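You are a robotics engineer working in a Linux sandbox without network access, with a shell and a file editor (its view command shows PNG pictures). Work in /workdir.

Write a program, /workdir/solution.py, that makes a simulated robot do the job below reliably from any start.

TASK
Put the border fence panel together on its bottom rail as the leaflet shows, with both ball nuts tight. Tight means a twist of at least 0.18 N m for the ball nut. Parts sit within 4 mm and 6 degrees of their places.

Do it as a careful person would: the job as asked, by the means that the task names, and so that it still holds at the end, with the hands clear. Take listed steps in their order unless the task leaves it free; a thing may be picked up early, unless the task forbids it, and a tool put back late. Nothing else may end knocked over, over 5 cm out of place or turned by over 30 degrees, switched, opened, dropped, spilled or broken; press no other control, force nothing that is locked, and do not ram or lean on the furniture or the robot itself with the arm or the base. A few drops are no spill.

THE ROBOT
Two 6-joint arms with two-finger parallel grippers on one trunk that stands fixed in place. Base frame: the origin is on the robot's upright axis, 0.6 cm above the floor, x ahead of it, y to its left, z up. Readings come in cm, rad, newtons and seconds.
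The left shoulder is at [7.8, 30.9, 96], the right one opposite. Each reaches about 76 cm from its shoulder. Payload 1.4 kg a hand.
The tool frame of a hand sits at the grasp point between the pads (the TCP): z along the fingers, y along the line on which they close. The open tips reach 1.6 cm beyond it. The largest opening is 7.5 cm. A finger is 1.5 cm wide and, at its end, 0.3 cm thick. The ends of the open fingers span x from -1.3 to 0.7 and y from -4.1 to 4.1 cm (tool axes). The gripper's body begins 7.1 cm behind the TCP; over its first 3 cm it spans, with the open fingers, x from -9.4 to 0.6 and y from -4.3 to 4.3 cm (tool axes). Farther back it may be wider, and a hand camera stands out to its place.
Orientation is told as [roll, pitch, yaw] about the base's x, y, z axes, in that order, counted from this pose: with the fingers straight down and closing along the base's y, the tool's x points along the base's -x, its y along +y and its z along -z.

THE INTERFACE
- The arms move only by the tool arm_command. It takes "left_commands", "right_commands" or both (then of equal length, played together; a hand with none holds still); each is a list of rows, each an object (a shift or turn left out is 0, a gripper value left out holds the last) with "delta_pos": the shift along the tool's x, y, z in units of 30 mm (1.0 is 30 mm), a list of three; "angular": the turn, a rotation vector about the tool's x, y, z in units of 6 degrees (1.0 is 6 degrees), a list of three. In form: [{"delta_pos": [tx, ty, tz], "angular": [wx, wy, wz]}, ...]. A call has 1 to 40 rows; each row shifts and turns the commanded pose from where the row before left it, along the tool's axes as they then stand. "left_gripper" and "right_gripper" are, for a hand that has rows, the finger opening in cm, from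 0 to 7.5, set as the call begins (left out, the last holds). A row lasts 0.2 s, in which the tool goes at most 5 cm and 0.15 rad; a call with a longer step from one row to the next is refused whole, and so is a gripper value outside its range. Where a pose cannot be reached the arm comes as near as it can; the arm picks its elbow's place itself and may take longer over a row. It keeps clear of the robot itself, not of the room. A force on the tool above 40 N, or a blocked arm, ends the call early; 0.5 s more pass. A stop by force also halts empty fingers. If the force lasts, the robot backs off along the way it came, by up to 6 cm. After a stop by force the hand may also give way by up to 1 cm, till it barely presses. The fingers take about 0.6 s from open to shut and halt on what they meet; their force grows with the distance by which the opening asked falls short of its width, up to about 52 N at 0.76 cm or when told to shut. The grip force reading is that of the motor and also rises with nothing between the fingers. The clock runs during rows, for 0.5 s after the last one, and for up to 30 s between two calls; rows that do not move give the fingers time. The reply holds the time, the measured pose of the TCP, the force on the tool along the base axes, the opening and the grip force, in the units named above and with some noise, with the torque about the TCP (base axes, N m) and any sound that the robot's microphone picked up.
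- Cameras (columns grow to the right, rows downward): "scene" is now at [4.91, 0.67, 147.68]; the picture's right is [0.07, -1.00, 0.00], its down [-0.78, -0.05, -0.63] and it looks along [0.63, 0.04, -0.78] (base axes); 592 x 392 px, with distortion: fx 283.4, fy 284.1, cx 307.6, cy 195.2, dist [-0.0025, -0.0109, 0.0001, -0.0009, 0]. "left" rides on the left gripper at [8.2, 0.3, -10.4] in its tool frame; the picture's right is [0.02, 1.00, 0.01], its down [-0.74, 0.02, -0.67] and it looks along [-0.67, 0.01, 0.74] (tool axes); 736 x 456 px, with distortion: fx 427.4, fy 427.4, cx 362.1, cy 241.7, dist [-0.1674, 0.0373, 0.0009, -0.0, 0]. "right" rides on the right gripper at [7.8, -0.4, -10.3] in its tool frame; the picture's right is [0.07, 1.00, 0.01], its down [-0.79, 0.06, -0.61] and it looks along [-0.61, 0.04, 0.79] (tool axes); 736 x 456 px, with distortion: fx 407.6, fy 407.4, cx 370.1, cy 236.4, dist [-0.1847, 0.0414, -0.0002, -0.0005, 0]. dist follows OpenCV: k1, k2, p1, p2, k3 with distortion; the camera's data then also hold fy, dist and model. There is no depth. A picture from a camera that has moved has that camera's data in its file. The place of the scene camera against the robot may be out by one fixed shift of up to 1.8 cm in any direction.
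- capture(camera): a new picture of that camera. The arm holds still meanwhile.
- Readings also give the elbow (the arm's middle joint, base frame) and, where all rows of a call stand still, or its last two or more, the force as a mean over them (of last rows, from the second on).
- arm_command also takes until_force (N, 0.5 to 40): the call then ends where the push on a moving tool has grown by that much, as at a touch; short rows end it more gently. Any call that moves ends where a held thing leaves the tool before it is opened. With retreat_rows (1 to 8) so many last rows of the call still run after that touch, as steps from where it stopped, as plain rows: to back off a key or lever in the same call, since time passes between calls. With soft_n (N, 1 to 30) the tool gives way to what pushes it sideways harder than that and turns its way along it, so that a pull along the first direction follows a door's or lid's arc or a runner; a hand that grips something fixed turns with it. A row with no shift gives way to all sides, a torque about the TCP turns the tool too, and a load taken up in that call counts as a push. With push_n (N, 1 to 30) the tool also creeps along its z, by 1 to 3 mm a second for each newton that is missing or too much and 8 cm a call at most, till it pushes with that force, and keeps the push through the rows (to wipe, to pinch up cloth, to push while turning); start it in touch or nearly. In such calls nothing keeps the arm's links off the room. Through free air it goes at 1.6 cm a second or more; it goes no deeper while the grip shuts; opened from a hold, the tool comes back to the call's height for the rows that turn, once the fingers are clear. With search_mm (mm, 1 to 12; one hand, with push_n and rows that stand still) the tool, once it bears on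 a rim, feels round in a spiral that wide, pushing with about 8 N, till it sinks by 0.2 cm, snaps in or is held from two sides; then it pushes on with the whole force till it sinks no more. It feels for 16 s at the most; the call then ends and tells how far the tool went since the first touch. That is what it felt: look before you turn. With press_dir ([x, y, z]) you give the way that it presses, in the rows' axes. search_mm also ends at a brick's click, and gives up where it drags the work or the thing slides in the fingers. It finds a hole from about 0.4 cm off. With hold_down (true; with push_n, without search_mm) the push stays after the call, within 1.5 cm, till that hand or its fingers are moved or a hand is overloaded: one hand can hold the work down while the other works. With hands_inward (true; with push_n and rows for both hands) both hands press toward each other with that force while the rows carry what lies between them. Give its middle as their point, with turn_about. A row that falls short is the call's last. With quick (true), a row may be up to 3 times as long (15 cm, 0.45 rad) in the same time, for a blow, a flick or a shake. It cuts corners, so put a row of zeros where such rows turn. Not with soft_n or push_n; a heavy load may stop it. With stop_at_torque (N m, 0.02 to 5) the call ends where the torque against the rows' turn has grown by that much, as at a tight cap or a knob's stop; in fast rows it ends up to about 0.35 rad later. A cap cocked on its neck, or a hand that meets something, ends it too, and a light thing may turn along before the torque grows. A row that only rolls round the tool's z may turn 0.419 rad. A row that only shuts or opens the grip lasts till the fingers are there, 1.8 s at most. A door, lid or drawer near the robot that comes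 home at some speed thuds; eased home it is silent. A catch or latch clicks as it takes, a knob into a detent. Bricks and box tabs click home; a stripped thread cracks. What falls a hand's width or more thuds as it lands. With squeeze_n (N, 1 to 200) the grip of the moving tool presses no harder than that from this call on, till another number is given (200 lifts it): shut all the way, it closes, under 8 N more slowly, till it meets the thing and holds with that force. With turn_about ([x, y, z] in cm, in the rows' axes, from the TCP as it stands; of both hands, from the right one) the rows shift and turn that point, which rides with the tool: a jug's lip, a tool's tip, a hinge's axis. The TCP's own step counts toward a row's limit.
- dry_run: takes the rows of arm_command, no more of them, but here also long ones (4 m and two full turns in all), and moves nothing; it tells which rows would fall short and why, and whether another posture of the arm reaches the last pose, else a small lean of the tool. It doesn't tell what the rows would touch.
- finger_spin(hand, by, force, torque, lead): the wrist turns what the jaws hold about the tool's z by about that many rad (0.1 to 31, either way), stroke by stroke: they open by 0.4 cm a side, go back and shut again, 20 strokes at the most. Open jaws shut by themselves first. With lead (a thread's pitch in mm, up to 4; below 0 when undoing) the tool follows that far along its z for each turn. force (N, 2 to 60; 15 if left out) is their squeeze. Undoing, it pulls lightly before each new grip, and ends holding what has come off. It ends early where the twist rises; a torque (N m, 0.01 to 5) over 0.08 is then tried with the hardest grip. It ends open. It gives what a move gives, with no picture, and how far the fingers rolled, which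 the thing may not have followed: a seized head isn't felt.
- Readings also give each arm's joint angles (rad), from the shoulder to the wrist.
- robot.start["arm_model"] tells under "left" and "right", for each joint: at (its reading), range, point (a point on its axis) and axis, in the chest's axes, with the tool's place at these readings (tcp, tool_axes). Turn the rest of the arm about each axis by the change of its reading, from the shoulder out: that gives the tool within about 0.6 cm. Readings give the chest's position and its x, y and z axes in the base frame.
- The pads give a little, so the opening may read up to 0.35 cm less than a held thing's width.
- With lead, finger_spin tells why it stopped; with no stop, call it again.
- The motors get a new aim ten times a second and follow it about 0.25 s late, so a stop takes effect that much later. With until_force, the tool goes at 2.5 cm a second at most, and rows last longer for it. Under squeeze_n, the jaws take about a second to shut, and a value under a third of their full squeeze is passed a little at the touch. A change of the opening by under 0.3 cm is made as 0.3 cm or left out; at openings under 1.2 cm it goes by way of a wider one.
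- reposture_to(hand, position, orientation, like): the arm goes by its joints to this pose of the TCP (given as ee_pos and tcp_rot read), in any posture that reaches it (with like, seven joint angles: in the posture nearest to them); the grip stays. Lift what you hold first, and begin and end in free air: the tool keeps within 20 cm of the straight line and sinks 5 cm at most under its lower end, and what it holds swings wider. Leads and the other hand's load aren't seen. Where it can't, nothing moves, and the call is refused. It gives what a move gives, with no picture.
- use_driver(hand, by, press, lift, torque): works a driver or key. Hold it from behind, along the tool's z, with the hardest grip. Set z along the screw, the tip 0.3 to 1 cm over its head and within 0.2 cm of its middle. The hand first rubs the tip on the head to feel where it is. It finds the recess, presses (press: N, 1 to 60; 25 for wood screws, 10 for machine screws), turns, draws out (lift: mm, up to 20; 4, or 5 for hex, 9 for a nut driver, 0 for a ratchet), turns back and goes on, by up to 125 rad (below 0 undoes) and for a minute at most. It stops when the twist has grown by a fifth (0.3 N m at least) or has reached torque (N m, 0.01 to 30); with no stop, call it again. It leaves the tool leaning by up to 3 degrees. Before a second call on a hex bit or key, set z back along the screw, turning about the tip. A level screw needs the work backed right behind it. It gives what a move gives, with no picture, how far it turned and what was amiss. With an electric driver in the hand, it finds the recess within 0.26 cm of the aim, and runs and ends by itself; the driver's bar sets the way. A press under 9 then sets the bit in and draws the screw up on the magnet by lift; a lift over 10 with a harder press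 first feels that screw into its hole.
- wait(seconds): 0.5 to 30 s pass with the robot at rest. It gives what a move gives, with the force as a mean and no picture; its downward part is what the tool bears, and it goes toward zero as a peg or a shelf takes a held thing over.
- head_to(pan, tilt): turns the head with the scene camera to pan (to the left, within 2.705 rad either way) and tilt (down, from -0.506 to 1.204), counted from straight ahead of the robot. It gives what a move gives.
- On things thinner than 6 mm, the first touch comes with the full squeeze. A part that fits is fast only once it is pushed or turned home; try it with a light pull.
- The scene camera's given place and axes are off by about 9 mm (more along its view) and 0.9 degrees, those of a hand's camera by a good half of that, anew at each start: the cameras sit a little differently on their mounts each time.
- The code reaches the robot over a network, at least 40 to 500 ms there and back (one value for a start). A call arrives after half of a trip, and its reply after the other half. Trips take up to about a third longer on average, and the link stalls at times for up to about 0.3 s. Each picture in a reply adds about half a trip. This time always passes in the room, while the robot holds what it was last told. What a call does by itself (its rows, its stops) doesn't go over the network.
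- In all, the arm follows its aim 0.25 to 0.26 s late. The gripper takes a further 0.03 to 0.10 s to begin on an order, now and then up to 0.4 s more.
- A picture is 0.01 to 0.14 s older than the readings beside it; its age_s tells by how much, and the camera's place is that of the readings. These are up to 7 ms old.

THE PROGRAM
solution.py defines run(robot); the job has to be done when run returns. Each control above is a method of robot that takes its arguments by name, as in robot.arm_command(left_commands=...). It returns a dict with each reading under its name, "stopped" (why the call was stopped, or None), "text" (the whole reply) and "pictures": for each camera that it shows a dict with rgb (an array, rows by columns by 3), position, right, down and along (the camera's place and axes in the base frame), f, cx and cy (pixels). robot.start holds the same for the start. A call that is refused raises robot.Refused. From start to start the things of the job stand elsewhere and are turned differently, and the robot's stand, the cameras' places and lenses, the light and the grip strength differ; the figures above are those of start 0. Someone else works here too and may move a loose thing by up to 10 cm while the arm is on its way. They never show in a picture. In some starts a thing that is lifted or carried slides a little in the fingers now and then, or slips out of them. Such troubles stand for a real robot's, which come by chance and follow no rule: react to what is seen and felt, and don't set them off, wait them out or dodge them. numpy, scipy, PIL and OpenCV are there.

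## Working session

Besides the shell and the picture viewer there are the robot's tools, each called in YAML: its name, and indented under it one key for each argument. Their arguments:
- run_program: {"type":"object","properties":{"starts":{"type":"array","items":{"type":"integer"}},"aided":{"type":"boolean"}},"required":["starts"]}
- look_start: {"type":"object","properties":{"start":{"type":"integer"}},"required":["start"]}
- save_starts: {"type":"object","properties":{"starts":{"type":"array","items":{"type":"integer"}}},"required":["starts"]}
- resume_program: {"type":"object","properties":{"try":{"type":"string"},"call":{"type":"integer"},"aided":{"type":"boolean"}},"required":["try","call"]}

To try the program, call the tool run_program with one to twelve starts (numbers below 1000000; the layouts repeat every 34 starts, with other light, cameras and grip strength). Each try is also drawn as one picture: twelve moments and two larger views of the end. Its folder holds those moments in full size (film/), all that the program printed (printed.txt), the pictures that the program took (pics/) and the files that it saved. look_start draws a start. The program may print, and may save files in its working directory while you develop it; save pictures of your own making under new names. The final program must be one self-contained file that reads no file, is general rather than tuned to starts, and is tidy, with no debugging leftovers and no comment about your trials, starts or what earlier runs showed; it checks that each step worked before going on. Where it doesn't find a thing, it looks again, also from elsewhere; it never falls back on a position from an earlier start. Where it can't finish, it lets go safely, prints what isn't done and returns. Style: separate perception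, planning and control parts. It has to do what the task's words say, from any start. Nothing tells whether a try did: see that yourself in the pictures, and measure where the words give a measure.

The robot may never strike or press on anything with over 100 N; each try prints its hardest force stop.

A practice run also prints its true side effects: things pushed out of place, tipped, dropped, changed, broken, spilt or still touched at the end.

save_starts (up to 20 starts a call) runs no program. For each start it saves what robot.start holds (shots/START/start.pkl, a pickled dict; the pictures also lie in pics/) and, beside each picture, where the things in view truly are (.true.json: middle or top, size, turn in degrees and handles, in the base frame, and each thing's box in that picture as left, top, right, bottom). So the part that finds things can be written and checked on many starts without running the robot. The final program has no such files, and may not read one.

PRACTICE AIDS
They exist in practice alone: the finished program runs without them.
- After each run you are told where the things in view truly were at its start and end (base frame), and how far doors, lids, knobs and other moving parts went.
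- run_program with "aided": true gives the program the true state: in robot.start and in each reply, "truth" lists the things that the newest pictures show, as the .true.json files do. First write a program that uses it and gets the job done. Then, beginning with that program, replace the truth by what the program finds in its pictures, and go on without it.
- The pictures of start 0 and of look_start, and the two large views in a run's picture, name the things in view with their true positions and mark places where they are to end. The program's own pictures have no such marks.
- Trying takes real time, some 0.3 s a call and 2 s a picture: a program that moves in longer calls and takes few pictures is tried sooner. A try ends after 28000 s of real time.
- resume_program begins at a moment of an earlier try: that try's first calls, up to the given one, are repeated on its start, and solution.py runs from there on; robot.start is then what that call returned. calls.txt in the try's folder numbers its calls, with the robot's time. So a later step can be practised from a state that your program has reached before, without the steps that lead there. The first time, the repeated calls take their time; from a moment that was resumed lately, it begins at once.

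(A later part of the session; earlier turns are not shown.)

```bash
cd /workdir/dev; cat src/00* src/10_model.py 2>/dev/null
```

```text
"""Puts the border fence panel together on its bottom rail.

Model:       geometry helpers, the arms' kinematics and the shapes of the kit.
Perception:  outlines are fitted to pictures; one Kalman filter holds every
             part's pose together with the arms' and cameras' errors.
Planning:    grasps, view points and collision-free paths.
Control:     arm motion, the skills (pick, align, insert, screw) and the job.

Lengths are in cm and angles in rad. Poses are 4 x 4 matrices; a twist is
[shift, turn] in the axes of the frame that it moves.
"""
import functools
import itertools
from dataclasses import dataclass

import cv2
import numpy as np
from scipy.spatial.distance import cdist
from scipy.spatial.transform import Rotation

# =============================================================================
# Model: geometry
# =============================================================================

X, Y, Z = 0, 1, 2
UP = np.array([0.0, 0.0, 1.0])
DEG = np.pi / 180
QUARTER = np.pi / 2


def pose(axes=None, place=(0, 0, 0)):
    result = np.eye(4)
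    if axes is not None:
        result[:3, :3] = axes
    result[:3, 3] = place
    return result


def shift(x=0.0, y=0.0, z=0.0):
    """A translation; the lengths may be arrays."""
    place = np.stack(np.broadcast_arrays(x, y, z), axis=-1)
    result = np.tile(np.eye(4), place.shape[:-1] + (1, 1))
    result[..., :3, 3] = place
    return result


def turn(axis, angle):
    """Rotation about a coordinate axis; the angle may be an array."""
    i, j = (axis + 1) % 3, (axis + 2) % 3
    result = np.zeros(np.shape(angle) + (4, 4))
    result[..., axis, axis] = result[..., 3, 3] = 1
    result[..., i, i] = result[..., j, j] = np.cos(angle)
    result[..., j, i] = np.sin(angle)
    result[..., i, j] = -result[..., j, i]
    return result


def inverse(frame):
    return np.linalg.inv(frame)


def apply(frame, points):
    return np.asarray(points, float) @ frame[:3, :3].T + frame[:3, 3]


def norm(vectors):
    return np.linalg.norm(vectors, axis=-1)


def unit(vectors):
    return vectors / (norm(vectors)[..., None] + 1e-12)


def from_twist(twist):
    return pose(cv2.Rodrigues(np.asarray(twist[3:6], float))[0], twist[:3])


def to_twist(frame):
    return np.r_[frame[:3, 3], Rotation.from_matrix(frame[:3, :3]).as_rotvec()]


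def adjoint(frame):
    """Carries a twist from the axes of a frame to those of its parent."""
    result = np.zeros((6, 6))
    result[:3, :3] = result[3:, 3:] = frame[:3, :3]
    result[:3, 3:] = np.cross(frame[:3, 3], frame[:3, :3].T).T
    return result


def between(first, last, share):
    return first @ from_twist(share * to_twist(inverse(first) @ last))


def heading(frame):
    return np.arctan2(frame[1, 0], frame[0, 0])


def lean(frame):
    return np.arccos(np.clip(frame[2, 2], -1, 1))


def wrap(angle, period=2 * np.pi):
    return (angle + period / 2) % period - period / 2


# =============================================================================
# Model: arm kinematics, from the arm's foot at shoulder height
# =============================================================================

SIDES = {"left": 1, "right": -1}
JOINT_AXES = (Z, Y, Y, Y, Z, X)
LINK_STEPS = np.array([(0, 0, 0), (2, 0, 0), (0, 0, 26.4), (24.5, 0, 6), (7.4, 0, 0), (0, 0, 0)])
FLANGE = pose([[0, 0, 1], [0, 1, 0], [-1, 0, 0]], (16.63, 0, -4.4))
JOINT_LOW = np.array([-2.2, -1.536, -1.536, -1.536, -1.45, -2.059])
JOINT_HIGH = np.array([2.2, 2.059, 1.483, 1.536, 1.45, 2.059])
FINGERS_DOWN = np.diag([-1.0, 1.0, -1.0, 1.0])
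LINK_MASSES = np.array([0, 1.5, 1.0, 0.45, 0.4, 0.7])
LINK_CENTRES = np.array([(0, 0, 0), (0, 0, 13), (12, 0, 5), (5, 0, 2), (2, 0, 0), (8, 0, -1)], float)


def tool_axes(yaw, tilt):
    """Fingers down, then leaning by tilt toward the compass direction yaw."""
    return turn(Z, yaw) @ turn(Y, -np.asarray(tilt)) @ FINGERS_DOWN


def link_frames(joints):
    """The six links and the tool, for one or many sets of joint angles."""
    frames = []
    for k, axis in enumerate(JOINT_AXES):
        step = turn(axis, joints[..., k])
        step[..., :3, 3] = LINK_STEPS[k]
        frames.append(frames[-1] @ step if frames else step)
    return np.stack(frames + [frames[-1] @ FLANGE], axis=-3)


def forward(joints):
    return link_frames(joints)[..., 6, :, :]


def solve_joints(tool):
    """Elbow-up joint angles for one or many tool poses; NaN if out of reach."""
    upper, fore = LINK_STEPS[2, 2], norm(LINK_STEPS[3])
    wrist = tool @ inverse(FLANGE)
    yaw = np.arctan2(wrist[..., 1, 3], wrist[..., 0, 3])
    wrist = turn(Z, -yaw) @ wrist
    side = np.arcsin(np.clip(wrist[..., 1, 0], -1, 1))
    pitch = np.arctan2(-wrist[..., 2, 0], wrist[..., 0, 0])
    out = wrist[..., 0, 3] - LINK_STEPS[1, 0] - LINK_STEPS[4, 0] * np.cos(pitch)
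    rise = wrist[..., 2, 3] + LINK_STEPS[4, 0] * np.sin(pitch)
    span = np.hypot(out, rise)
    with np.errstate(invalid="ignore"):
        at_shoulder = np.arccos((upper ** 2 + span ** 2 - fore ** 2) / (2 * upper * span))
        at_elbow = np.arccos((upper ** 2 + fore ** 2 - span ** 2) / (2 * upper * fore))
    shoulder = QUARTER - np.arctan2(rise, out) - at_shoulder
    elbow = QUARTER + np.arctan2(LINK_STEPS[3, 2], LINK_STEPS[3, 0]) - at_elbow
    rest = turn(Z, -side) @ turn(Y, -pitch) @ wrist
    roll = np.arctan2(rest[..., 2, 1], rest[..., 1, 1])
    return np.stack([yaw, shoulder, elbow, pitch - shoulder - elbow, side, roll], axis=-1)


def joint_room(joints):
    """Distance to the nearest joint limit or to the stretched elbow."""
    room = np.minimum(joints - JOINT_LOW, JOINT_HIGH - joints).min(axis=-1)
    return np.nan_to_num(np.minimum(room, (joints[..., 2] + 1.2) / 3), nan=-1.0)


def joint_twists(frames, seen_from):
    """Columns: the twist of a frame for a unit turn of each joint."""
    local = inverse(seen_from) @ frames[:6]
    axes = local[range(6), :3, JOINT_AXES]
    return np.vstack([np.cross(local[:, :3, 3], axes).T, axes.T])


def gravity_torques(joints):
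    frames = link_frames(joints)[..., :6, :, :]
    origins = frames[..., :3, 3]
    centres = np.einsum("...kij,kj->...ki", frames[..., :3, :3], LINK_CENTRES) + origins
    torques = []
    for k, axis in enumerate(JOINT_AXES):
        lever = np.einsum("k,...ki->...i", LINK_MASSES[k:], centres[..., k:, :] - origins[..., k:k + 1, :])
        along = frames[..., k, :3, axis]
        torques.append(0.0981 * (along[..., 1] * lever[..., 0] - along[..., 0] * lever[..., 1]))
    return np.stack(torques, axis=-1)


# =============================================================================
# Model: shapes
# =============================================================================

SLAB_NORMALS = unit(np.array([v for v in itertools.product((1, 0, -1), repeat=3) if v > (0, 0, 0)], float))


def ring(z, half_x, half_y=None, sides=4, x=0.0, y=0.0, bevel=0.0):
    """A level, anticlockwise outline: a rectangle, a bevelled square or a circle."""
    if bevel:
        cut = 1 - bevel
        corners = np.array([(1, -cut), (1, cut), (cut, 1), (-cut, 1), (-1, cut), (-1, -cut), (-cut, -1), (cut, -1)])
    elif sides == 4:
        corners = np.array([(1, -1), (1, 1), (-1, 1), (-1, -1)])
    else:
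        angles = np.arange(sides) * 2 * np.pi / sides
        corners = np.c_[np.cos(angles), np.sin(angles)]
    return np.c_[corners * (half_x, half_y or half_x) + (x, y), np.full(len(corners), z)]


class Shape:
    """A union of roughly convex solids, with the edges that a camera can see."""

    def __init__(self):
        self.solids = []
        self.ends = np.zeros((0, 2, 3))
        self.normals = np.zeros((0, 2, 3))
        self.owner = np.zeros(0, int)
        self.is_rim = np.zeros(0, bool)

    def _add_edges(self, starts, stops, first, second, is_rim=False):
        count = starts.size // 3
        self.ends = np.r_[self.ends, np.stack([starts, stops], -2).reshape(-1, 2, 3)]
        self.normals = np.r_[self.normals, np.stack([first, second], -2).reshape(-1, 2, 3)]
        self.owner = np.r_[self.owner, np.full(count, len(self.solids) - 1)]
        self.is_rim = np.r_[self.is_rim, np.full(count, is_rim)]

    def skin(self, rings, foot=True, head=True, outline=True):
        """Adds the solid through the rings; foot and head tell if its end edges show."""
        rings = np.array(rings)
        self.solids.append(rings.reshape(-1, 3))
        if outline:
            following = np.roll(rings, -1, axis=1)
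            walls = unit(np.cross(following[1:] - rings[:-1], rings[1:] - following[:-1]))
            cap = np.tile(UP, (1, rings.shape[1], 1))
            faces = np.r_[-cap, walls, cap]
            levels = slice(0 if foot else 1, None if head else -1)
            self._add_edges(rings[levels], following[levels], faces[:-1][levels], faces[1:][levels])
            self._add_edges(rings[:-1], rings[1:], walls, np.roll(walls, 1, axis=1))
        return self

    def solid(self, levels, foot=True, head=True, outline=True, **section):
        return self.skin([ring(*level, **section) for level in levels], foot, head, outline)

    def hole(self, z, half, facing=1, **section):
        """Adds the rim of a hole in the solid added last."""
        rim = ring(z, half, **section)
        following = np.roll(rim, -1, axis=0)
        outward = unit(rim + following - 2 * rim.mean(axis=0))
        self._add_edges(rim, following, np.tile(facing * UP, (len(rim), 1)), outward, True)
        return self

    def finish(self):
        reach = [points @ SLAB_NORMALS.T for points in self.solids]
        self.slabs = np.array([(r.min(axis=0), r.max(axis=0)) for r in reach])
        self.boxes = np.array([(points.min(axis=0), points.max(axis=0)) for points in self.solids])
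        self.centre = (self.boxes[:, 0].min(axis=0) + self.boxes[:, 1].max(axis=0)) / 2
        return self


RAIL_TOP, HOLE_FLOOR = 3.6, 0.8
PICKET_PLACES, POST_PLACES = (-8.4, -2.8, 2.8, 8.4), (-14.0, 14.0)
SHOE_HEIGHT = 1.7
PLAIN_LENGTH, TWISTED_LENGTH = 19.5, 21.5
POST_SHOULDER, POST_LENGTH = 16.0, 18.0
TOP_RAIL_THICKNESS = 0.8
BALL_HEIGHT, BALL_RADIUS = 2.67, 1.6
SOCKET_DEPTH = 1.6
BOARD_THICKNESS = 0.9
RACK_TOP, RACK_DEPTH = 3.7, 9.5
RACK_POSTS, RACK_PICKETS = (-4.0, 4.0), (-8.7, -2.9, 2.9, 8.7)


def bottom_rail_shape():
    shape = Shape().solid([(HOLE_FLOOR, 16, 1.6), (RAIL_TOP, 16, 1.6)], foot=False)
    for x in PICKET_PLACES:
        shape.hole(RAIL_TOP, 0.65, x=x)
    for x in POST_PLACES:
        shape.hole(RAIL_TOP, 1.05, x=x)
    for x in POST_PLACES:
        shape.solid([(0, 2, 6.5), (HOLE_FLOOR, 2, 6.5)], x=x)
    return shape.finish()


def top_rail_shape():
    shape = Shape().solid([(0, 15.5, 1.25), (TOP_RAIL_THICKNESS, 15.5, 1.25)])
    for z, facing in ((TOP_RAIL_THICKNESS, 1), (0, -1)):
        for x in PICKET_PLACES:
            shape.hole(z, 0.72, facing, x=x)
        for x in POST_PLACES:
            shape.hole(z, 0.5, facing, x=x, sides=16)
    return shape.finish()


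def shoe_shape():
    shape = Shape().solid([(0, 1.4), (0.9, 1.4), (SHOE_HEIGHT, 0.9)], bevel=0.13)
    return shape.hole(SHOE_HEIGHT, 0.65).finish()


def picket_shape(length, twist=None):
    foot, head = [(0, 0.4), (0.3, 0.6)], [(length - 0.3, 0.6), (length, 0.4)]
    if twist is None:
        return Shape().solid(foot + head).finish()
    low, high = twist
    shape = Shape().solid(foot + [(low, 0.6)], head=False).solid([(high, 0.6)] + head, foot=False)
    return shape.solid([(low, 0.82), (high, 0.82)], outline=False, sides=8).finish()


def post_shape():
    shape = Shape().solid([(0, 1.0), (POST_SHOULDER, 1.0)])
    stud = [(POST_SHOULDER, 0.38), (POST_LENGTH - 0.1, 0.38), (POST_LENGTH, 0.3)]
    return shape.solid(stud, foot=False, sides=16).finish()


def nut_shape():
    angles = np.linspace(-0.9, 1.5, 16)
    ball = zip(BALL_HEIGHT + BALL_RADIUS * np.sin(angles), BALL_RADIUS * np.cos(angles))
    shape = Shape().solid([(0, 1.1), (1.35, 1.1)], sides=28).hole(0, 0.4, -1, sides=12)
    return shape.solid(ball, sides=28).finish()


def finial_shape():
    collar = [(2.45, 0.42), (2.8, 0.8), (3.05, 0.45)]
    bud = [(3.1, 0.45), (3.5, 0.94), (3.8, 1.07), (4.2, 1.1), (4.6, 0.95), (5.2, 0.7), (6.0, 0.22)]
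    return Shape().solid([(0, 1.0), (2.0, 1.0)]).solid(collar, sides=16).solid(bud, sides=24).finish()


def rack_shape():
    """The board with the two blocks in which the bars stand; the pickets' block is toward +y."""
    shape = Shape().solid([(0, 12.5, 13.5), (BOARD_THICKNESS, 12.5, 13.5)], y=-1.7)
    for y, halves in ((0, (7.0, 1.9)), (RACK_DEPTH, (11.6, 1.5))):
        shape.solid([(BOARD_THICKNESS, *halves), (RACK_TOP, *halves)], foot=False, y=y)
    return shape.finish()


def board_shape():
    return Shape().solid([(0, 12.5, 15.0), (BOARD_THICKNESS, 12.5, 15.0)]).finish()


def leaflet_shape():
    """A card that leans back, toward +y, on a strut."""
    return Shape().skin([ring(0, 20.5, 7.0, y=7.0), ring(27.5, 20.5, 0.1, y=9.0)]).finish()


@dataclass(frozen=True, eq=False)
class Kind:
    """A sort of thing: its outline, its turning symmetry, its width in the grip and its mass in kg."""
    name: str
    shape: Shape
    period: float
    width: float = 0.0
    mass: float = 0.0


BOTTOM_RAIL = Kind("bottom rail", bottom_rail_shape(), np.pi, 3.2)
SHOE = Kind("picket shoe", shoe_shape(), QUARTER, 2.8, 0.03)
PLAIN = Kind("plain picket", picket_shape(PLAIN_LENGTH), QUARTER, 1.2, 0.1)
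TWISTED = Kind("twisted picket", picket_shape(TWISTED_LENGTH, (6.0, 15.6)), QUARTER, 1.2, 0.11)
POST = Kind("end post", post_shape(), QUARTER, 2.0, 0.22)
TOP_RAIL = Kind("punched top rail", top_rail_shape(), np.pi, 2.5, 0.19)
NUT = Kind("ball nut", nut_shape(), 15 * DEG, 2 * BALL_RADIUS, 0.07)
FINIAL = Kind("bud finial", finial_shape(), QUARTER, 2.0, 0.04)
RACK = Kind("bar rack", rack_shape(), 2 * np.pi)
BOARD = Kind("board", board_shape(), np.pi)
LEAFLET = Kind("leaflet", leaflet_shape(), 2 * np.pi)
BARS = (PLAIN, TWISTED, POST)

# Sections of a finger: z, back x, front x, inner and outer y from the opening.
FINGER_SECTIONS = np.array([
    (-7.0, -9.4, 0.8, 0.1, 2.0), (-4.3, -9.4, 0.8, 0.1, 2.0), (-3.2, -5.85, 0.70, 0.40, 1.49),
    (-2.0, -3.95, 0.67, 0.20, 1.0), (-0.9, -2.65, 0.65, 0.06, 0.65), (0.3, -1.55, 0.63, 0.0, 0.495),
    (1.48, -0.5, 0.6, 0.0, 0.29), (1.63, -0.35, 0.5, 0.04, 0.27)])
FULL_OPENING = 7.5


def hand_shape(opening):
    """The fingers, whose ends have an outline, and the body behind them."""
    shape = Shape()
    for side in (1, -1):
        rings = [ring(z, (front - back) / 2, (outer - inner) / 2, x=(front + back) / 2,
                      y=side * (opening + inner + outer) / 2) for z, back, front, inner, outer in FINGER_SECTIONS]
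        shape.skin(rings[4:], foot=False).skin(rings[2:5], foot=False, head=False).skin(rings[:3], outline=False)
    return shape.solid([(-9, 5.1, 4.4), (-5.7, 5.1, 4.4)], outline=False, x=-4.3).finish()


def hand_spheres(opening, camera):
    """Rows of x, y, z and radius that cover the gripper and its camera, in tool axes."""
    spheres = []
    for z in (1.4, 0.7, 0.0, -0.9, -1.9, -3.0, -4.8):
        back, front, inner, outer = (np.interp(z, FINGER_SECTIONS[:, 0], c) for c in FINGER_SECTIONS[:, 1:].T)
        radius = outer / 2
        for x in np.linspace(back + radius, front - radius, max(2, round((front - back) / (0.6 + radius)))):
            spheres += [(x, side * (opening / 2 + radius), z, radius) for side in (1, -1)]
    spheres += [(x, y, -7.6, 1.7) for x in np.linspace(-8, -0.8, 4) for y in (-2.9, 0, 2.9)]
    spheres += [(-4.4, 0, z, 3.2) for z in (-11, -14.5, -18)]
    housing = camera[:3, 3] - 2.0 * camera[:3, 2]
    spheres += [(*point, 0.8) for point in np.linspace((-1, 0, -12.5), housing, 8)[:-1]]
    return np.array(spheres + [(*housing, 1.9)])


# Link number, then x, y, z and radius in that link's axes.
LINK_SPHERES = np.array(
    [(1, 0, 0, z, 4.2) for z in (7, 14, 21, 27)] + [(2, x, 0, 6, 3.8) for x in (2, 8, 13.5, 19, 24.5)]
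    + [(3, 3.5, 0, 3, 3.0), (3, 7.4, 0, 5.2, 3.5), (3, 7.4, 0, 7.5, 3.5)])
```

```bash
cd /workdir/dev; cat src/20_outline.py
```

```text
# =============================================================================
# Perception: fitting an outline to a picture
# =============================================================================

EDGE_NOISE = 0.6
OUTLINE_BIAS = 0.25
EDGE_DIRECTIONS = 12


class Picture:
    """A camera picture with its lens distortion taken out."""
    _maps = {}

    def __init__(self, shot):
        rows, columns = shot["rgb"].shape[:2]
        border = np.array((70, 30) if abs(shot["dist"][0]) > 0.05 else (0, 0))
        self.focal = shot["f"]
        self.centre = border + (shot["cx"], shot["cy"])
        key = (shot["f"], shot["cx"], shot["cy"])
        if key not in self._maps:
            lens = np.array([[shot["f"], 0, shot["cx"]], [0, shot["fy"], shot["cy"]], [0, 0, 1]])
            ideal = np.array([[self.focal, 0, self.centre[0]], [0, self.focal, self.centre[1]], [0, 0, 1]])
            size = (int(columns + 2 * border[0]), int(rows + 2 * border[1]))
            u, v = cv2.initUndistortRectifyMap(lens, np.array(shot["dist"], float), None, ideal, size, cv2.CV_32FC1)
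            self._maps[key] = u, v, (u > 3) & (u < columns - 4) & (v > 3) & (v < rows - 4)
        u, v, self.valid = self._maps[key]
        self.rgb = cv2.remap(np.asarray(shot["rgb"], np.float32), u, v, cv2.INTER_CUBIC,
                             borderMode=cv2.BORDER_REPLICATE).clip(0, 255)

    def project(self, points):
        return self.focal * points[..., :2] / np.maximum(points[..., 2:], 0.5) + self.centre

    def ray(self, pixels):
        plane = (np.asarray(pixels, float) - self.centre) / self.focal
        return unit(np.concatenate([plane, np.ones_like(plane[..., :1])], axis=-1))

    def shows(self, points):
        column, row = np.round(self.project(points)).astype(int).T
        rows, columns = self.valid.shape
        inside = (points[:, 2] > 2) & (row > 2) & (row < rows - 3) & (column > 2) & (column < columns - 3)
        return inside & self.valid[row * inside, column * inside]

    def sample(self, pixels, image=None):
        return cv2.remap(self.rgb if image is None else image, pixels.astype(np.float32), None,
                         cv2.INTER_LINEAR, borderMode=cv2.BORDER_REPLICATE)

    def edge_maps(self, low, high):
        """For a window, how clearly an edge of each direction runs through each pixel."""
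        patch = cv2.GaussianBlur(self.rgb[low[1]:high[1], low[0]:high[0]], (0, 0), 1.1)
        dx, dy = cv2.Sobel(patch, -1, 1, 0) / 8, cv2.Sobel(patch, -1, 0, 1) / 8
        xx, yy, xy = (dx * dx).mean(axis=2), (dy * dy).mean(axis=2), (dx * dy).mean(axis=2)
        strength = np.sqrt(xx + yy)
        ridge = strength / (cv2.dilate(strength, np.ones((3, 3))) + 1e-3)
        strength = ridge ** 2 * np.maximum(strength - 0.5, 0) / (strength + 1.5)
        doubled = np.arctan2(2 * xy, xx - yy)
        angles = np.arange(EDGE_DIRECTIONS, dtype=np.float32) * np.float32(2 * np.pi / EDGE_DIRECTIONS)
        return strength * np.maximum(np.cos(doubled - angles[:, None, None]), 0) ** 2

    def find_edges(self, pixels, normals, reach):
        """Distance along each normal to the likeliest edge, and whether there is one."""
        steps = np.arange(-reach - 1.5, reach + 1.6, 0.5)
        line = pixels[:, None] + normals[:, None] * steps[:, None]
        tangents = normals[:, None, ::-1] * (-1, 1)
        profile = sum(self.sample(line + offset * tangents) for offset in (-1.5, -0.5, 0.5, 1.5)) / 4
        light = (profile / 100) ** 2.2
        slope = light[:, 4:] + light[:, 3:-1] - light[:, 1:-3] - light[:, :-4]
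        size = norm(slope)
        contrast = norm(profile[:, 5:-1] - profile[:, 1:-5]) / np.sqrt(3)
        peak = (size[:, 1:-1] >= size[:, 2:]) & (size[:, 1:-1] > size[:, :-2]) & (contrast > 2.5)
        steps = steps[3:-3]
        darker_inside = np.where(slope[:, 1:-1].sum(axis=2) > 0, 1, 0.7)
        merit = peak * darker_inside * contrast / (contrast + 12) * np.exp(-0.5 * (steps / reach) ** 2)
        best, each = merit.argmax(axis=1), np.arange(len(pixels))
        before, at, after = (size[each, best + k] for k in range(3))
        distance = steps[best] + 0.25 * (before - after) / np.minimum(before - 2 * at + after, -1e-9)
        found = peak[each, best]
        return np.where(found, distance, 0), found * np.clip((contrast[each, best] - 2) / 4, 0, 1)


def slab_crossings(origin, points, slabs, margin=0.0):
    """Where the rays from origin to the points enter and leave each solid; 1 is at the point."""
    speed = ((points - origin) @ SLAB_NORMALS.T)[:, None]
    speed = np.where(np.abs(speed) < 1e-9, 1e-9, speed)
    start = SLAB_NORMALS @ origin
    one, other = (slabs[:, 0] - margin - start) / speed, (slabs[:, 1] + margin - start) / speed
    return np.minimum(one, other).max(axis=2), np.maximum(one, other).min(axis=2)


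class Screen:
    """What may stand between a camera and the thing it looks at, in the camera's axes."""

    def __init__(self, solids=(), spheres=None):
        self.solids = [(inverse(frame), slabs, margin) for frame, slabs, margin in solids]
        self.spheres = np.zeros((0, 4)) if spheres is None else spheres

    def hides(self, points):
        hidden = np.zeros(len(points), bool)
        for to_local, slabs, margin in self.solids:
            enter, leave = slab_crossings(to_local[:3, 3], apply(to_local, points), slabs, margin)
            hidden |= ((enter < leave) & (enter < 1) & (leave > 0)).any(axis=1)
        centres, radii = self.spheres[:, :3], self.spheres[:, 3]
        along = np.clip(points @ centres.T / (norm(points) ** 2)[:, None], 0, 1)
        return hidden | (norm(along[..., None] * points[:, None] - centres) < radii).any(axis=1)


@dataclass
class Fit:
    """A fitted outline: evidence on [twist, log size] in information form, and its quality."""
    change: np.ndarray
    information: np.ndarray
    pull: np.ndarray
    support: float
    surprise: float
    count: int
    rows: np.ndarray = None
    floor: np.ndarray = None

    @property
    def merit(self):
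        return self.support - 0.004 * self.surprise


class OutlineFitter:
    """Finds a shape in a picture near a predicted pose, within that pose's covariance."""

    def __init__(self, picture, shape, frame, size, covariance, screen):
        self.picture, self.shape, self.frame, self.size, self.screen = picture, shape, frame, size, screen
        spread, axes = np.linalg.eigh(covariance)
        self.root = axes * np.sqrt(np.maximum(spread, 1e-14))
        self.spacing = 4.0

    def placed(self, change):
        return self.frame @ from_twist(change), self.size * np.exp(change[6])

    def outline(self, change):
        """Visible outline points in the shape's own axes, and their picture normals."""
        shape, (frame, size) = self.shape, self.placed(change)
        eye = inverse(frame)[:3, 3] / size
        facing = np.einsum("eij,ej->ei", shape.normals, unit(eye - shape.ends[:, 0]))
        edges = np.flatnonzero(np.where(shape.is_rim, facing[:, 0] > 0.25, facing.prod(axis=1) < 0))
        ends = self.picture.project(apply(frame, shape.ends[edges] * size))
        lengths = np.minimum(norm(ends[:, 1] - ends[:, 0]), 900) * np.where(shape.is_rim[edges], 1.5, 1) + 1e-6
        self.spacing = np.clip(lengths.sum() / 90, 1.2, 4.0)
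        marks = np.r_[0, np.cumsum(lengths)]
        stations = np.arange(self.spacing / 2, marks[-1], self.spacing)
        index = np.searchsorted(marks, stations) - 1
        edges, length = edges[index], lengths[index]
        share = 0.5 + ((stations - marks[index]) / length - 0.5) * np.where(length > 6, 1 - 3 / length, 1)
        start, run = shape.ends[edges, 0], shape.ends[edges, 1] - shape.ends[edges, 0]
        points = start + share[:, None] * run
        rim = shape.is_rim[edges]
        outward = np.where(rim[:, None], shape.normals[edges, 1], shape.normals[edges].sum(axis=1))
        plane = unit(np.cross(run, start - eye))
        plane *= np.sign((plane * outward).sum(axis=1))[:, None]
        beside = points + plane * (1.5 * norm(points - eye) / self.picture.focal)[:, None]
        enter, leave = slab_crossings(eye, beside, shape.slabs)
        crossed = (enter < leave) & (np.arange(len(shape.slabs)) != shape.owner[edges, None])
        keep = ~(crossed & ((enter < 1) | ~rim[:, None])).any(axis=1)
        seen = apply(frame, points * size)
        keep &= self.picture.shows(seen)
        keep[keep] = ~self.screen.hides(seen[keep])
        return points[keep], unit((plane[keep] @ frame[:3, :3].T)[:, :2])

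    def flow(self, change, points):
        """Pixels of the points, and how they move with the whitened unknowns."""
        frame, size = self.placed(change)
        points = points * size
        seen = apply(frame, points)
        lens = np.zeros((len(points), 2, 3))
        lens[:, 0, 0] = lens[:, 1, 1] = 1
        lens[:, :, 2] = -seen[:, :2] / seen[:, 2:]
        slide = (lens * (self.picture.focal / seen[:, 2, None, None])) @ frame[:3, :3]
        rates = np.concatenate([slide, np.cross(points[:, None], slide), slide @ points[..., None]], axis=2)
        return self.picture.project(seen), rates @ self.root

    def coarse_guesses(self, points, normals):
        """Random search over the covariance, on edge maps that get sharper each round."""
        some = np.unique(np.linspace(0, len(points) - 1, 90).astype(int))
        normals = normals[some]
        pixels, rates = self.flow(np.zeros(7), points[some])
        _, spread, ways = np.linalg.svd(np.einsum("ni,nik->nk", normals, rates), full_matrices=False)
        spread /= np.sqrt(len(some))
        if spread[0] < 0.8:
            return [np.zeros(7)]
        margin = 4 * norm(rates).max() + 8
        limit = np.array(self.picture.valid.shape[::-1])
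        low = np.clip(pixels.min(axis=0) - margin, 0, limit - 8).astype(int)
        high = np.clip(pixels.max(axis=0) + margin, low + 8, limit).astype(int)
        maps = np.pad(self.picture.edge_maps(low, high), ((0, 0), (1, 1), (1, 1)))
        direction = np.round(np.arctan2(normals[:, 1], normals[:, 0]) / np.pi * EDGE_DIRECTIONS).astype(int)
        flat_rates = rates.reshape(-1, 7).T.astype(np.float32)

        def cells(blur):
            return np.prod(np.maximum(1, 3.5 * spread / (blur + 0.7)))

        blur = next((b for b in (0, 1, 2, 3, 4, 6) if cells(b) < 5000), 8)
        random = np.random.default_rng(0)
        guesses = random.normal(0, 1.3, (int(np.clip(4 * cells(blur), 200, 30000)), 7)) * (spread > 0.3 * blur + 0.2)
        while True:
            wide = np.array([cv2.dilate(m, np.ones((2 * blur + 1,) * 2)) for m in maps])
            moved = ((guesses @ ways).astype(np.float32) @ flat_rates).reshape(len(guesses), -1, 2)
            spots = (moved + (pixels - low + 1.5).astype(np.float32)).astype(np.int32)
            merit = wide[direction % EDGE_DIRECTIONS, spots[..., 1].clip(0, wide.shape[1] - 1),
                         spots[..., 0].clip(0, wide.shape[2] - 1)].mean(axis=1) - 0.003 * norm(guesses) ** 2
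            guesses = guesses[np.argsort(-merit)[:100]]
            if blur == 0:
                break
            stir = np.minimum(0.5 * (blur + 0.5) / (spread + 1e-9), 0.7) * (spread > 0.2)
            guesses = np.r_[guesses, np.repeat(guesses, 25, axis=0) + random.normal(0, 1, (2500, 7)) * stir]
            blur //= 2
        distinct = []
        for guess in guesses:
            if all(norm((guess - other) * spread) > 2.5 for other in distinct):
                distinct.append(guess)
        return [guess @ ways for guess in distinct[:3]]

    def refine(self, whitened):
        """Robust Gauss-Newton steps on the distances between outline and picture edges."""
        unknowns = np.r_[whitened, 0]
        for step, reach in enumerate((4, 3, 2.5, 2, 2)):
            change = self.root @ unknowns[:7]
            if step in (0, 2):
                points, normals = self.outline(change)
                if len(points) < 12:
                    return None
            pixels, rates = self.flow(change, points)
            rates = np.c_[np.einsum("ni,nik->nk", normals, rates), np.full(len(points), OUTLINE_BIAS)]
            distance, trust = self.picture.find_edges(pixels, normals, reach)
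            target = distance + rates @ unknowns
            for _ in range(4):
                miss = target - rates @ unknowns
                weight = trust / (1 + (miss / (0.4 * reach)) ** 2) ** 2 * self.spacing / (4 * EDGE_NOISE ** 2)
                information, pull = (rates.T * weight) @ rates, (rates.T * weight) @ target
                unknowns = np.linalg.solve(information + np.eye(8), pull)
        support = np.mean(trust * np.exp(-0.5 * ((target - rates @ unknowns) / 0.7) ** 4))
        via_bias = information[:7, 7] / (information[7, 7] + 1)
        information, pull = information[:7, :7] - np.outer(via_bias, information[7, :7]), pull[:7] - via_bias * pull[7]
        unroot = np.linalg.inv(self.root)
        return Fit(self.root @ unknowns[:7], unroot.T @ information @ unroot, unroot.T @ pull,
                   support, unknowns @ unknowns, len(points))

    def promise(self):
        """The information on the twist that a picture from here would give."""
        points, normals = self.outline(np.zeros(7))
        if len(points) < 25:
            return np.zeros((6, 6))
        rates = np.einsum("ni,nik->nk", normals, self.flow(np.zeros(7), points)[1]) @ np.linalg.inv(self.root)
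        rates = (rates - rates.mean(axis=0))[:, :6]
        return rates.T @ rates * self.spacing / (8 * EDGE_NOISE ** 2)

    def fit(self):
        """The best fit, or None where too little of the shape is in view."""
        points, normals = self.outline(np.zeros(7))
        if len(points) < 20:
            return None
        fits = [self.refine(guess) for guess in self.coarse_guesses(points, normals)]
        return max(filter(None, fits), key=lambda fit: fit.merit, default=None)
```

```bash
cd /workdir/dev; cat src/30_belief.py
```

```text
# =============================================================================
# Perception: one Kalman filter over the arms, the cameras and the parts
# =============================================================================

JITTER = 0.0015


def fit_floor(seen, shape):
    """The covariance that is left in even the best fit, largest along the line of sight."""
    sight = np.r_[shape.centre - inverse(seen)[:3, 3], np.zeros(4)]
    return np.diag(np.square([0.012] * 3 + [0.0015] * 3 + [0.002])) + 0.005 ** 2 * np.outer(sight, sight)


class Frame:
    """An uncertain pose, in the world or riding on another frame."""

    def __init__(self, world, local, spread, parent=None):
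        self.world, self.local, self.parent = world, local, parent
        self.slot = world.allot(self, spread)

    @property
    def pose(self):
        return self.local if self.parent is None else self.parent.pose @ self.local

    def sensitivity(self):
        """This frame's twist for a unit error of each unknown of the filter."""
        if self.parent is None:
            rows = np.zeros((6, len(self.world.covariance)))
        else:
            rows = adjoint(inverse(self.local)) @ self.parent.sensitivity()
        rows[:, self.slot] += np.eye(6)
        return rows

    def correct(self, change):
        self.local = self.local @ from_twist(change)

    def loosen(self, spread, about=None):
        """Admits an unseen move, given as spreads in the axes of the world pose 'about'."""
        carry = np.eye(6) if about is None else adjoint(inverse(self.pose) @ about)
        self.world.covariance[self.slot, self.slot] += (carry * np.square(spread)) @ carry.T

    def reset(self, place, spread, about=None):
        self.local = place if self.parent is None else inverse(self.parent.pose) @ place
        self.world.covariance[self.slot, :] = self.world.covariance[:, self.slot] = 0
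        self.loosen(spread, about)

    def ride_on(self, parent):
        place, rows = self.pose, self.sensitivity()
        self.parent, self.local = parent, place
        if parent is not None:
            self.local = inverse(parent.pose) @ place
            rows -= adjoint(inverse(self.local)) @ parent.sensitivity()
        change = np.eye(len(self.world.covariance))
        change[self.slot] = rows
        self.world.covariance = change @ self.world.covariance @ change.T


class Part(Frame):
    """A part of the kit. Its seat is its place on the bottom rail, once it has one."""

    def __init__(self, world, kind, place, spread):
        super().__init__(world, place, spread)
        self.kind, self.seat = kind, None
        world.parts.append(self)

    @property
    def centre(self):
        return self.point(*self.kind.shape.centre)

    def point(self, x=0.0, y=0.0, z=0.0):
        return apply(self.pose, self.world.size * np.array([x, y, z]))


class Arm:
    """Where an arm truly is, given its readings and its estimated errors.

    Each joint is off by a constant, by sag under gravity, by flex under the
    motor's effort, by backlash, and by a little jitter that is new at each move.
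    """

    def __init__(self, world, name, reply, shot):
        self.world, self.name = world, name
        self.nominal_foot = shift(6, 30 * SIDES[name], 96)
        self.foot = Frame(world, self.nominal_foot, np.zeros(6))
        self.foot.loosen([1.2, 0.8, 0.6, 0.012, 0.015, 0.005], shift(40, 15 * SIDES[name], 78))
        self.errors = np.array([[0] * 6, [0, 0, 0, 0.008, 0.008, 0], [-0.06] * 6, [-0.002] * 6, [0] * 6], float)
        self.slot = world.allot(self, np.ravel([
            [0.01, 0.01, 0.012, 0.045, 0.03, 0.035], [0, 0.001, 0.002, 0.014, 0.014, 0.014],
            [0.06] * 6, [0.002] * 6, [JITTER] * 6]))
        self.command, self.lens = None, Picture(shot)
        self.read(reply)
        axes = Rotation.from_matrix(np.array([shot["right"], shot["down"], shot["along"]]).T).as_matrix()
        mount = inverse(self.nominal_foot @ forward(self.joints)) @ pose(axes, shot["position"])
        self.camera = Frame(world, mount, [0.45, 0.45, 0.55, 0.005, 0.005, 0.005], self)

    def read(self, reply):
        axes = Rotation.from_euler("xyz", reply[f"{self.name}_tcp_rot"]).as_matrix()
        tool = inverse(self.nominal_foot) @ pose(axes, reply[f"{self.name}_ee_pos"]) @ FINGERS_DOWN
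        side, raw = SIDES[self.name], reply[f"{self.name}_joint angles"]
        joints = np.array([-side * raw[0], raw[1], raw[3] - QUARTER, raw[4], side * (raw[5] - QUARTER), -side * raw[6]])
        links, weights = link_frames(joints), np.repeat([0.05, 0.5], 3)
        twists = joint_twists(links, links[6]) * weights[:, None]
        miss = to_twist(inverse(links[6]) @ tool) * weights
        joints += np.linalg.solve(twists.T @ twists + np.eye(6), twists.T @ miss).clip(-0.002, 0.002)
        if self.command is None:
            self.command = joints
        else:
            self._renew_jitter(np.abs(joints - self.joints))
        self.joints = joints
        self.opening = reply[f"{self.name}_finger_gap"]
        self.force = np.array(reply.get(f"{self.name}_mean force", reply[f"{self.name}_ft_force"]))
        self.moment = np.array(reply[f"{self.name}_moment"])

    def _renew_jitter(self, travel):
        kept = np.exp(-np.maximum(travel - 0.001, 0) / 0.08)
        slot = np.arange(self.slot.stop - 6, self.slot.stop)
        covariance = self.world.covariance
        covariance[slot, :] *= kept[:, None]
        covariance[:, slot] *= kept
        covariance[slot, slot] += (1 - kept ** 2) * JITTER ** 2
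        self.errors[4] *= kept

    @staticmethod
    def _error_terms(joints, effort):
        sag, ones = gravity_torques(joints), np.ones_like(joints)
        return np.stack([ones, sag, effort * ones, np.tanh(effort / 0.004 - sag / 0.05), ones], axis=-2)

    def deviation(self, joints, effort=0.0):
        return (self._error_terms(joints, effort) * self.errors).sum(axis=-2)

    def links(self, joints, effort=0.0):
        return self.foot.pose @ link_frames(joints + self.deviation(joints, effort))

    @property
    def effort(self):
        return np.clip(self.command - self.joints, -0.08, 0.08)

    @property
    def pose(self):
        return self.links(self.joints, self.effort)[6]

    @property
    def load(self):
        return next((part for part in self.world.parts if part.parent is self), None)

    def solve(self, tool):
        """The joint readings at which the tool truly has this pose."""
        true = solve_joints(inverse(self.foot.pose) @ tool)
        return true - self.deviation(true)

    def sensitivity(self):
        links = self.links(self.joints, self.effort)
        rows = adjoint(inverse(links[6]) @ self.foot.pose) @ self.foot.sensitivity()
        twists = joint_twists(links, links[6])
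        rows[:, self.slot] = np.hstack([twists * term for term in self._error_terms(self.joints, self.effort)])
        return rows

    def correct(self, change):
        self.errors += change.reshape(self.errors.shape)

    def spheres(self, joints, opening, cargo=None):
        """Centres and radii of spheres that cover the arm, and a cargo given in tool axes."""
        hand = hand_spheres(opening, self.camera.local)
        if cargo is not None:
            hand = np.r_[hand, cargo]
        links = self.links(joints)
        frames = links[..., LINK_SPHERES[:, 0].astype(int), :3, :]
        on_links = np.einsum("...kij,kj->...ki", frames[..., :3], LINK_SPHERES[:, 1:4]) + frames[..., 3]
        on_hand = hand[:, :3] @ np.swapaxes(links[..., 6, :3, :3], -1, -2) + links[..., 6, None, :3, 3]
        return np.concatenate([on_links, on_hand], axis=-2), np.r_[LINK_SPHERES[:, 4], hand[:, 3]]


class KitSize:
    """The factor by which all parts differ from their nominal size."""

    def __init__(self, world):
        self.value = 1.0
        self.slot = world.allot(self, [0.04])

    def correct(self, change):
        self.value *= np.exp(change[0])


class World:
    """All that is known about where things are, with one joint covariance."""

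    def __init__(self):
        self.covariance = np.zeros((0, 0))
        self.members, self.parts, self.clutter = [], [], []
        self.arms, self.head, self.rail = {}, None, None
        self.kit = KitSize(self)

    @property
    def size(self):
        return self.kit.value

    @property
    def bench(self):
        return self.rail.pose[2, 3]

    def allot(self, member, spread):
        start = len(self.covariance)
        self.covariance = np.pad(self.covariance, (0, len(spread)))
        self.covariance[start:, start:] = np.diag(np.square(spread))
        self.members.append(member)
        return slice(start, start + len(spread))

    def other(self, arm):
        return next(each for each in self.arms.values() if each is not arm)

    def of_kind(self, *kinds):
        return [part for part in self.parts if part.kind in kinds]

    def support(self, point):
        """Height of the bench, or of a board on it, under a point."""
        for board in self.of_kind(RACK, BOARD):
            low, high = board.kind.shape.boxes[0, :, :2] * self.size
            local = apply(inverse(board.pose), point)[:2]
            if (low < local).all() and (local < high).all():
                return self.bench + BOARD_THICKNESS * self.size
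        return self.bench

    def on_rail(self, x, z):
        return self.rail.pose @ shift(x * self.size, 0, z * self.size)

    def absorb(self, rows, information, pull):
        """Kalman update by evidence, in information form, on rows @ error."""
        cross = self.covariance @ rows.T
        gain = cross @ np.linalg.inv(np.eye(len(rows)) + information @ rows @ cross)
        self.covariance -= gain @ information @ cross.T
        self.covariance = (self.covariance + self.covariance.T) / 2
        change = gain @ pull
        for member in self.members:
            member.correct(change[member.slot])

    def constrain(self, rows, misses, spreads):
        weights = np.diag(1 / np.square(spreads))
        self.absorb(np.atleast_2d(rows), weights, weights @ misses)

    @staticmethod
    def relative_rows(frame, reference):
        """The twist of a frame against a reference frame, for each unknown of the filter."""
        return frame.sensitivity() - adjoint(inverse(frame.pose) @ reference.pose) @ reference.sensitivity()

    def doubt(self, frame, reference, point):
        """Covariance, in world axes, of a point riding on a frame, against a reference frame."""
        rows = (adjoint(shift(*-point) @ frame.pose) @ self.relative_rows(frame, reference))[:3]
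        return rows @ self.covariance @ rows.T

    def seize(self, arm, part):
        """The fingers have shut on a part: it now rides on the tool, midway between them and square to them."""
        part.ride_on(arm)
        part.loosen([0.05, 0.3, 0.05, 0.04, 0.015, 0.04], arm.pose)
        height = BALL_HEIGHT * self.size if part.kind is NUT else inverse(part.local)[2, 3]
        middle = apply(part.local, (inverse(part.local)[0, 3] * (part.kind is TOP_RAIL), 0, height))
        rows = adjoint(shift(*-middle) @ part.local) @ self.relative_rows(part, arm)
        if part.kind is NUT:
            return self.constrain(rows[1], [-middle[1]], [0.03])
        face = part.local[:3, np.abs(part.local[1, :2]).argmax()]
        face = face * np.sign(face[1])
        return self.constrain(rows[[1, 3, 5]], [-middle[1], -face[2], face[0]], [0.03, 0.015, 0.015])

    def screen(self, eye, owner, ignore=()):
        """What may block the view from the pose 'eye' of a camera on the arm 'owner'."""
        to_eye = inverse(eye)
        solids = [(to_eye @ part.pose, part.kind.shape.slabs[int(part.kind is RACK):] * self.size, 0.06)
                  for part in self.parts if part not in ignore and part.kind is not BOARD]
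        spheres = [np.zeros((0, 4))]
        for arm in self.arms.values():
            hand = inverse(arm.camera.local) if arm is owner else to_eye @ arm.pose
            if arm not in ignore:
                solids.append((hand, hand_shape(arm.opening).slabs, 0.1 if arm is owner else 0.3))
            if arm is not owner:
                centres, radii = arm.spheres(arm.joints, arm.opening)
                spheres.append(np.c_[apply(to_eye, centres), radii + 0.3][radii > 0.78])
        return Screen(solids, np.vstack(spheres))

    def match(self, picture, camera, thing):
        """Fits a part, or an arm's fingers, to a picture. Changes nothing."""
        is_part = isinstance(thing, Part)
        rows = np.r_[self.relative_rows(thing, camera), np.zeros((1, len(self.covariance)))]
        rows[6, self.kit.slot] = is_part
        shape, size = (thing.kind.shape, self.size) if is_part else (hand_shape(thing.opening), 1.0)
        seen = inverse(camera.pose) @ thing.pose
        floor = fit_floor(seen, shape)
        screen = self.screen(camera.pose, camera.parent, [thing])
        fit = OutlineFitter(picture, shape, seen, size, rows @ self.covariance @ rows.T + floor, screen).fit()
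        if fit:
            fit.rows, fit.floor = rows, floor
        return fit

    def accept(self, fit):
        soften = np.linalg.inv(np.eye(7) + fit.information @ fit.floor)
        self.absorb(fit.rows, soften @ fit.information, soften @ fit.pull)

    def measure(self, picture, camera, thing, merit=0.55):
        """Updates the filter by a sighting. True if seen, False if missing, None if out of view."""
        fit = self.match(picture, camera, thing)
        if fit is None:
            return None
        if fit.merit < merit:
            return False
        self.accept(fit)
        return True
```

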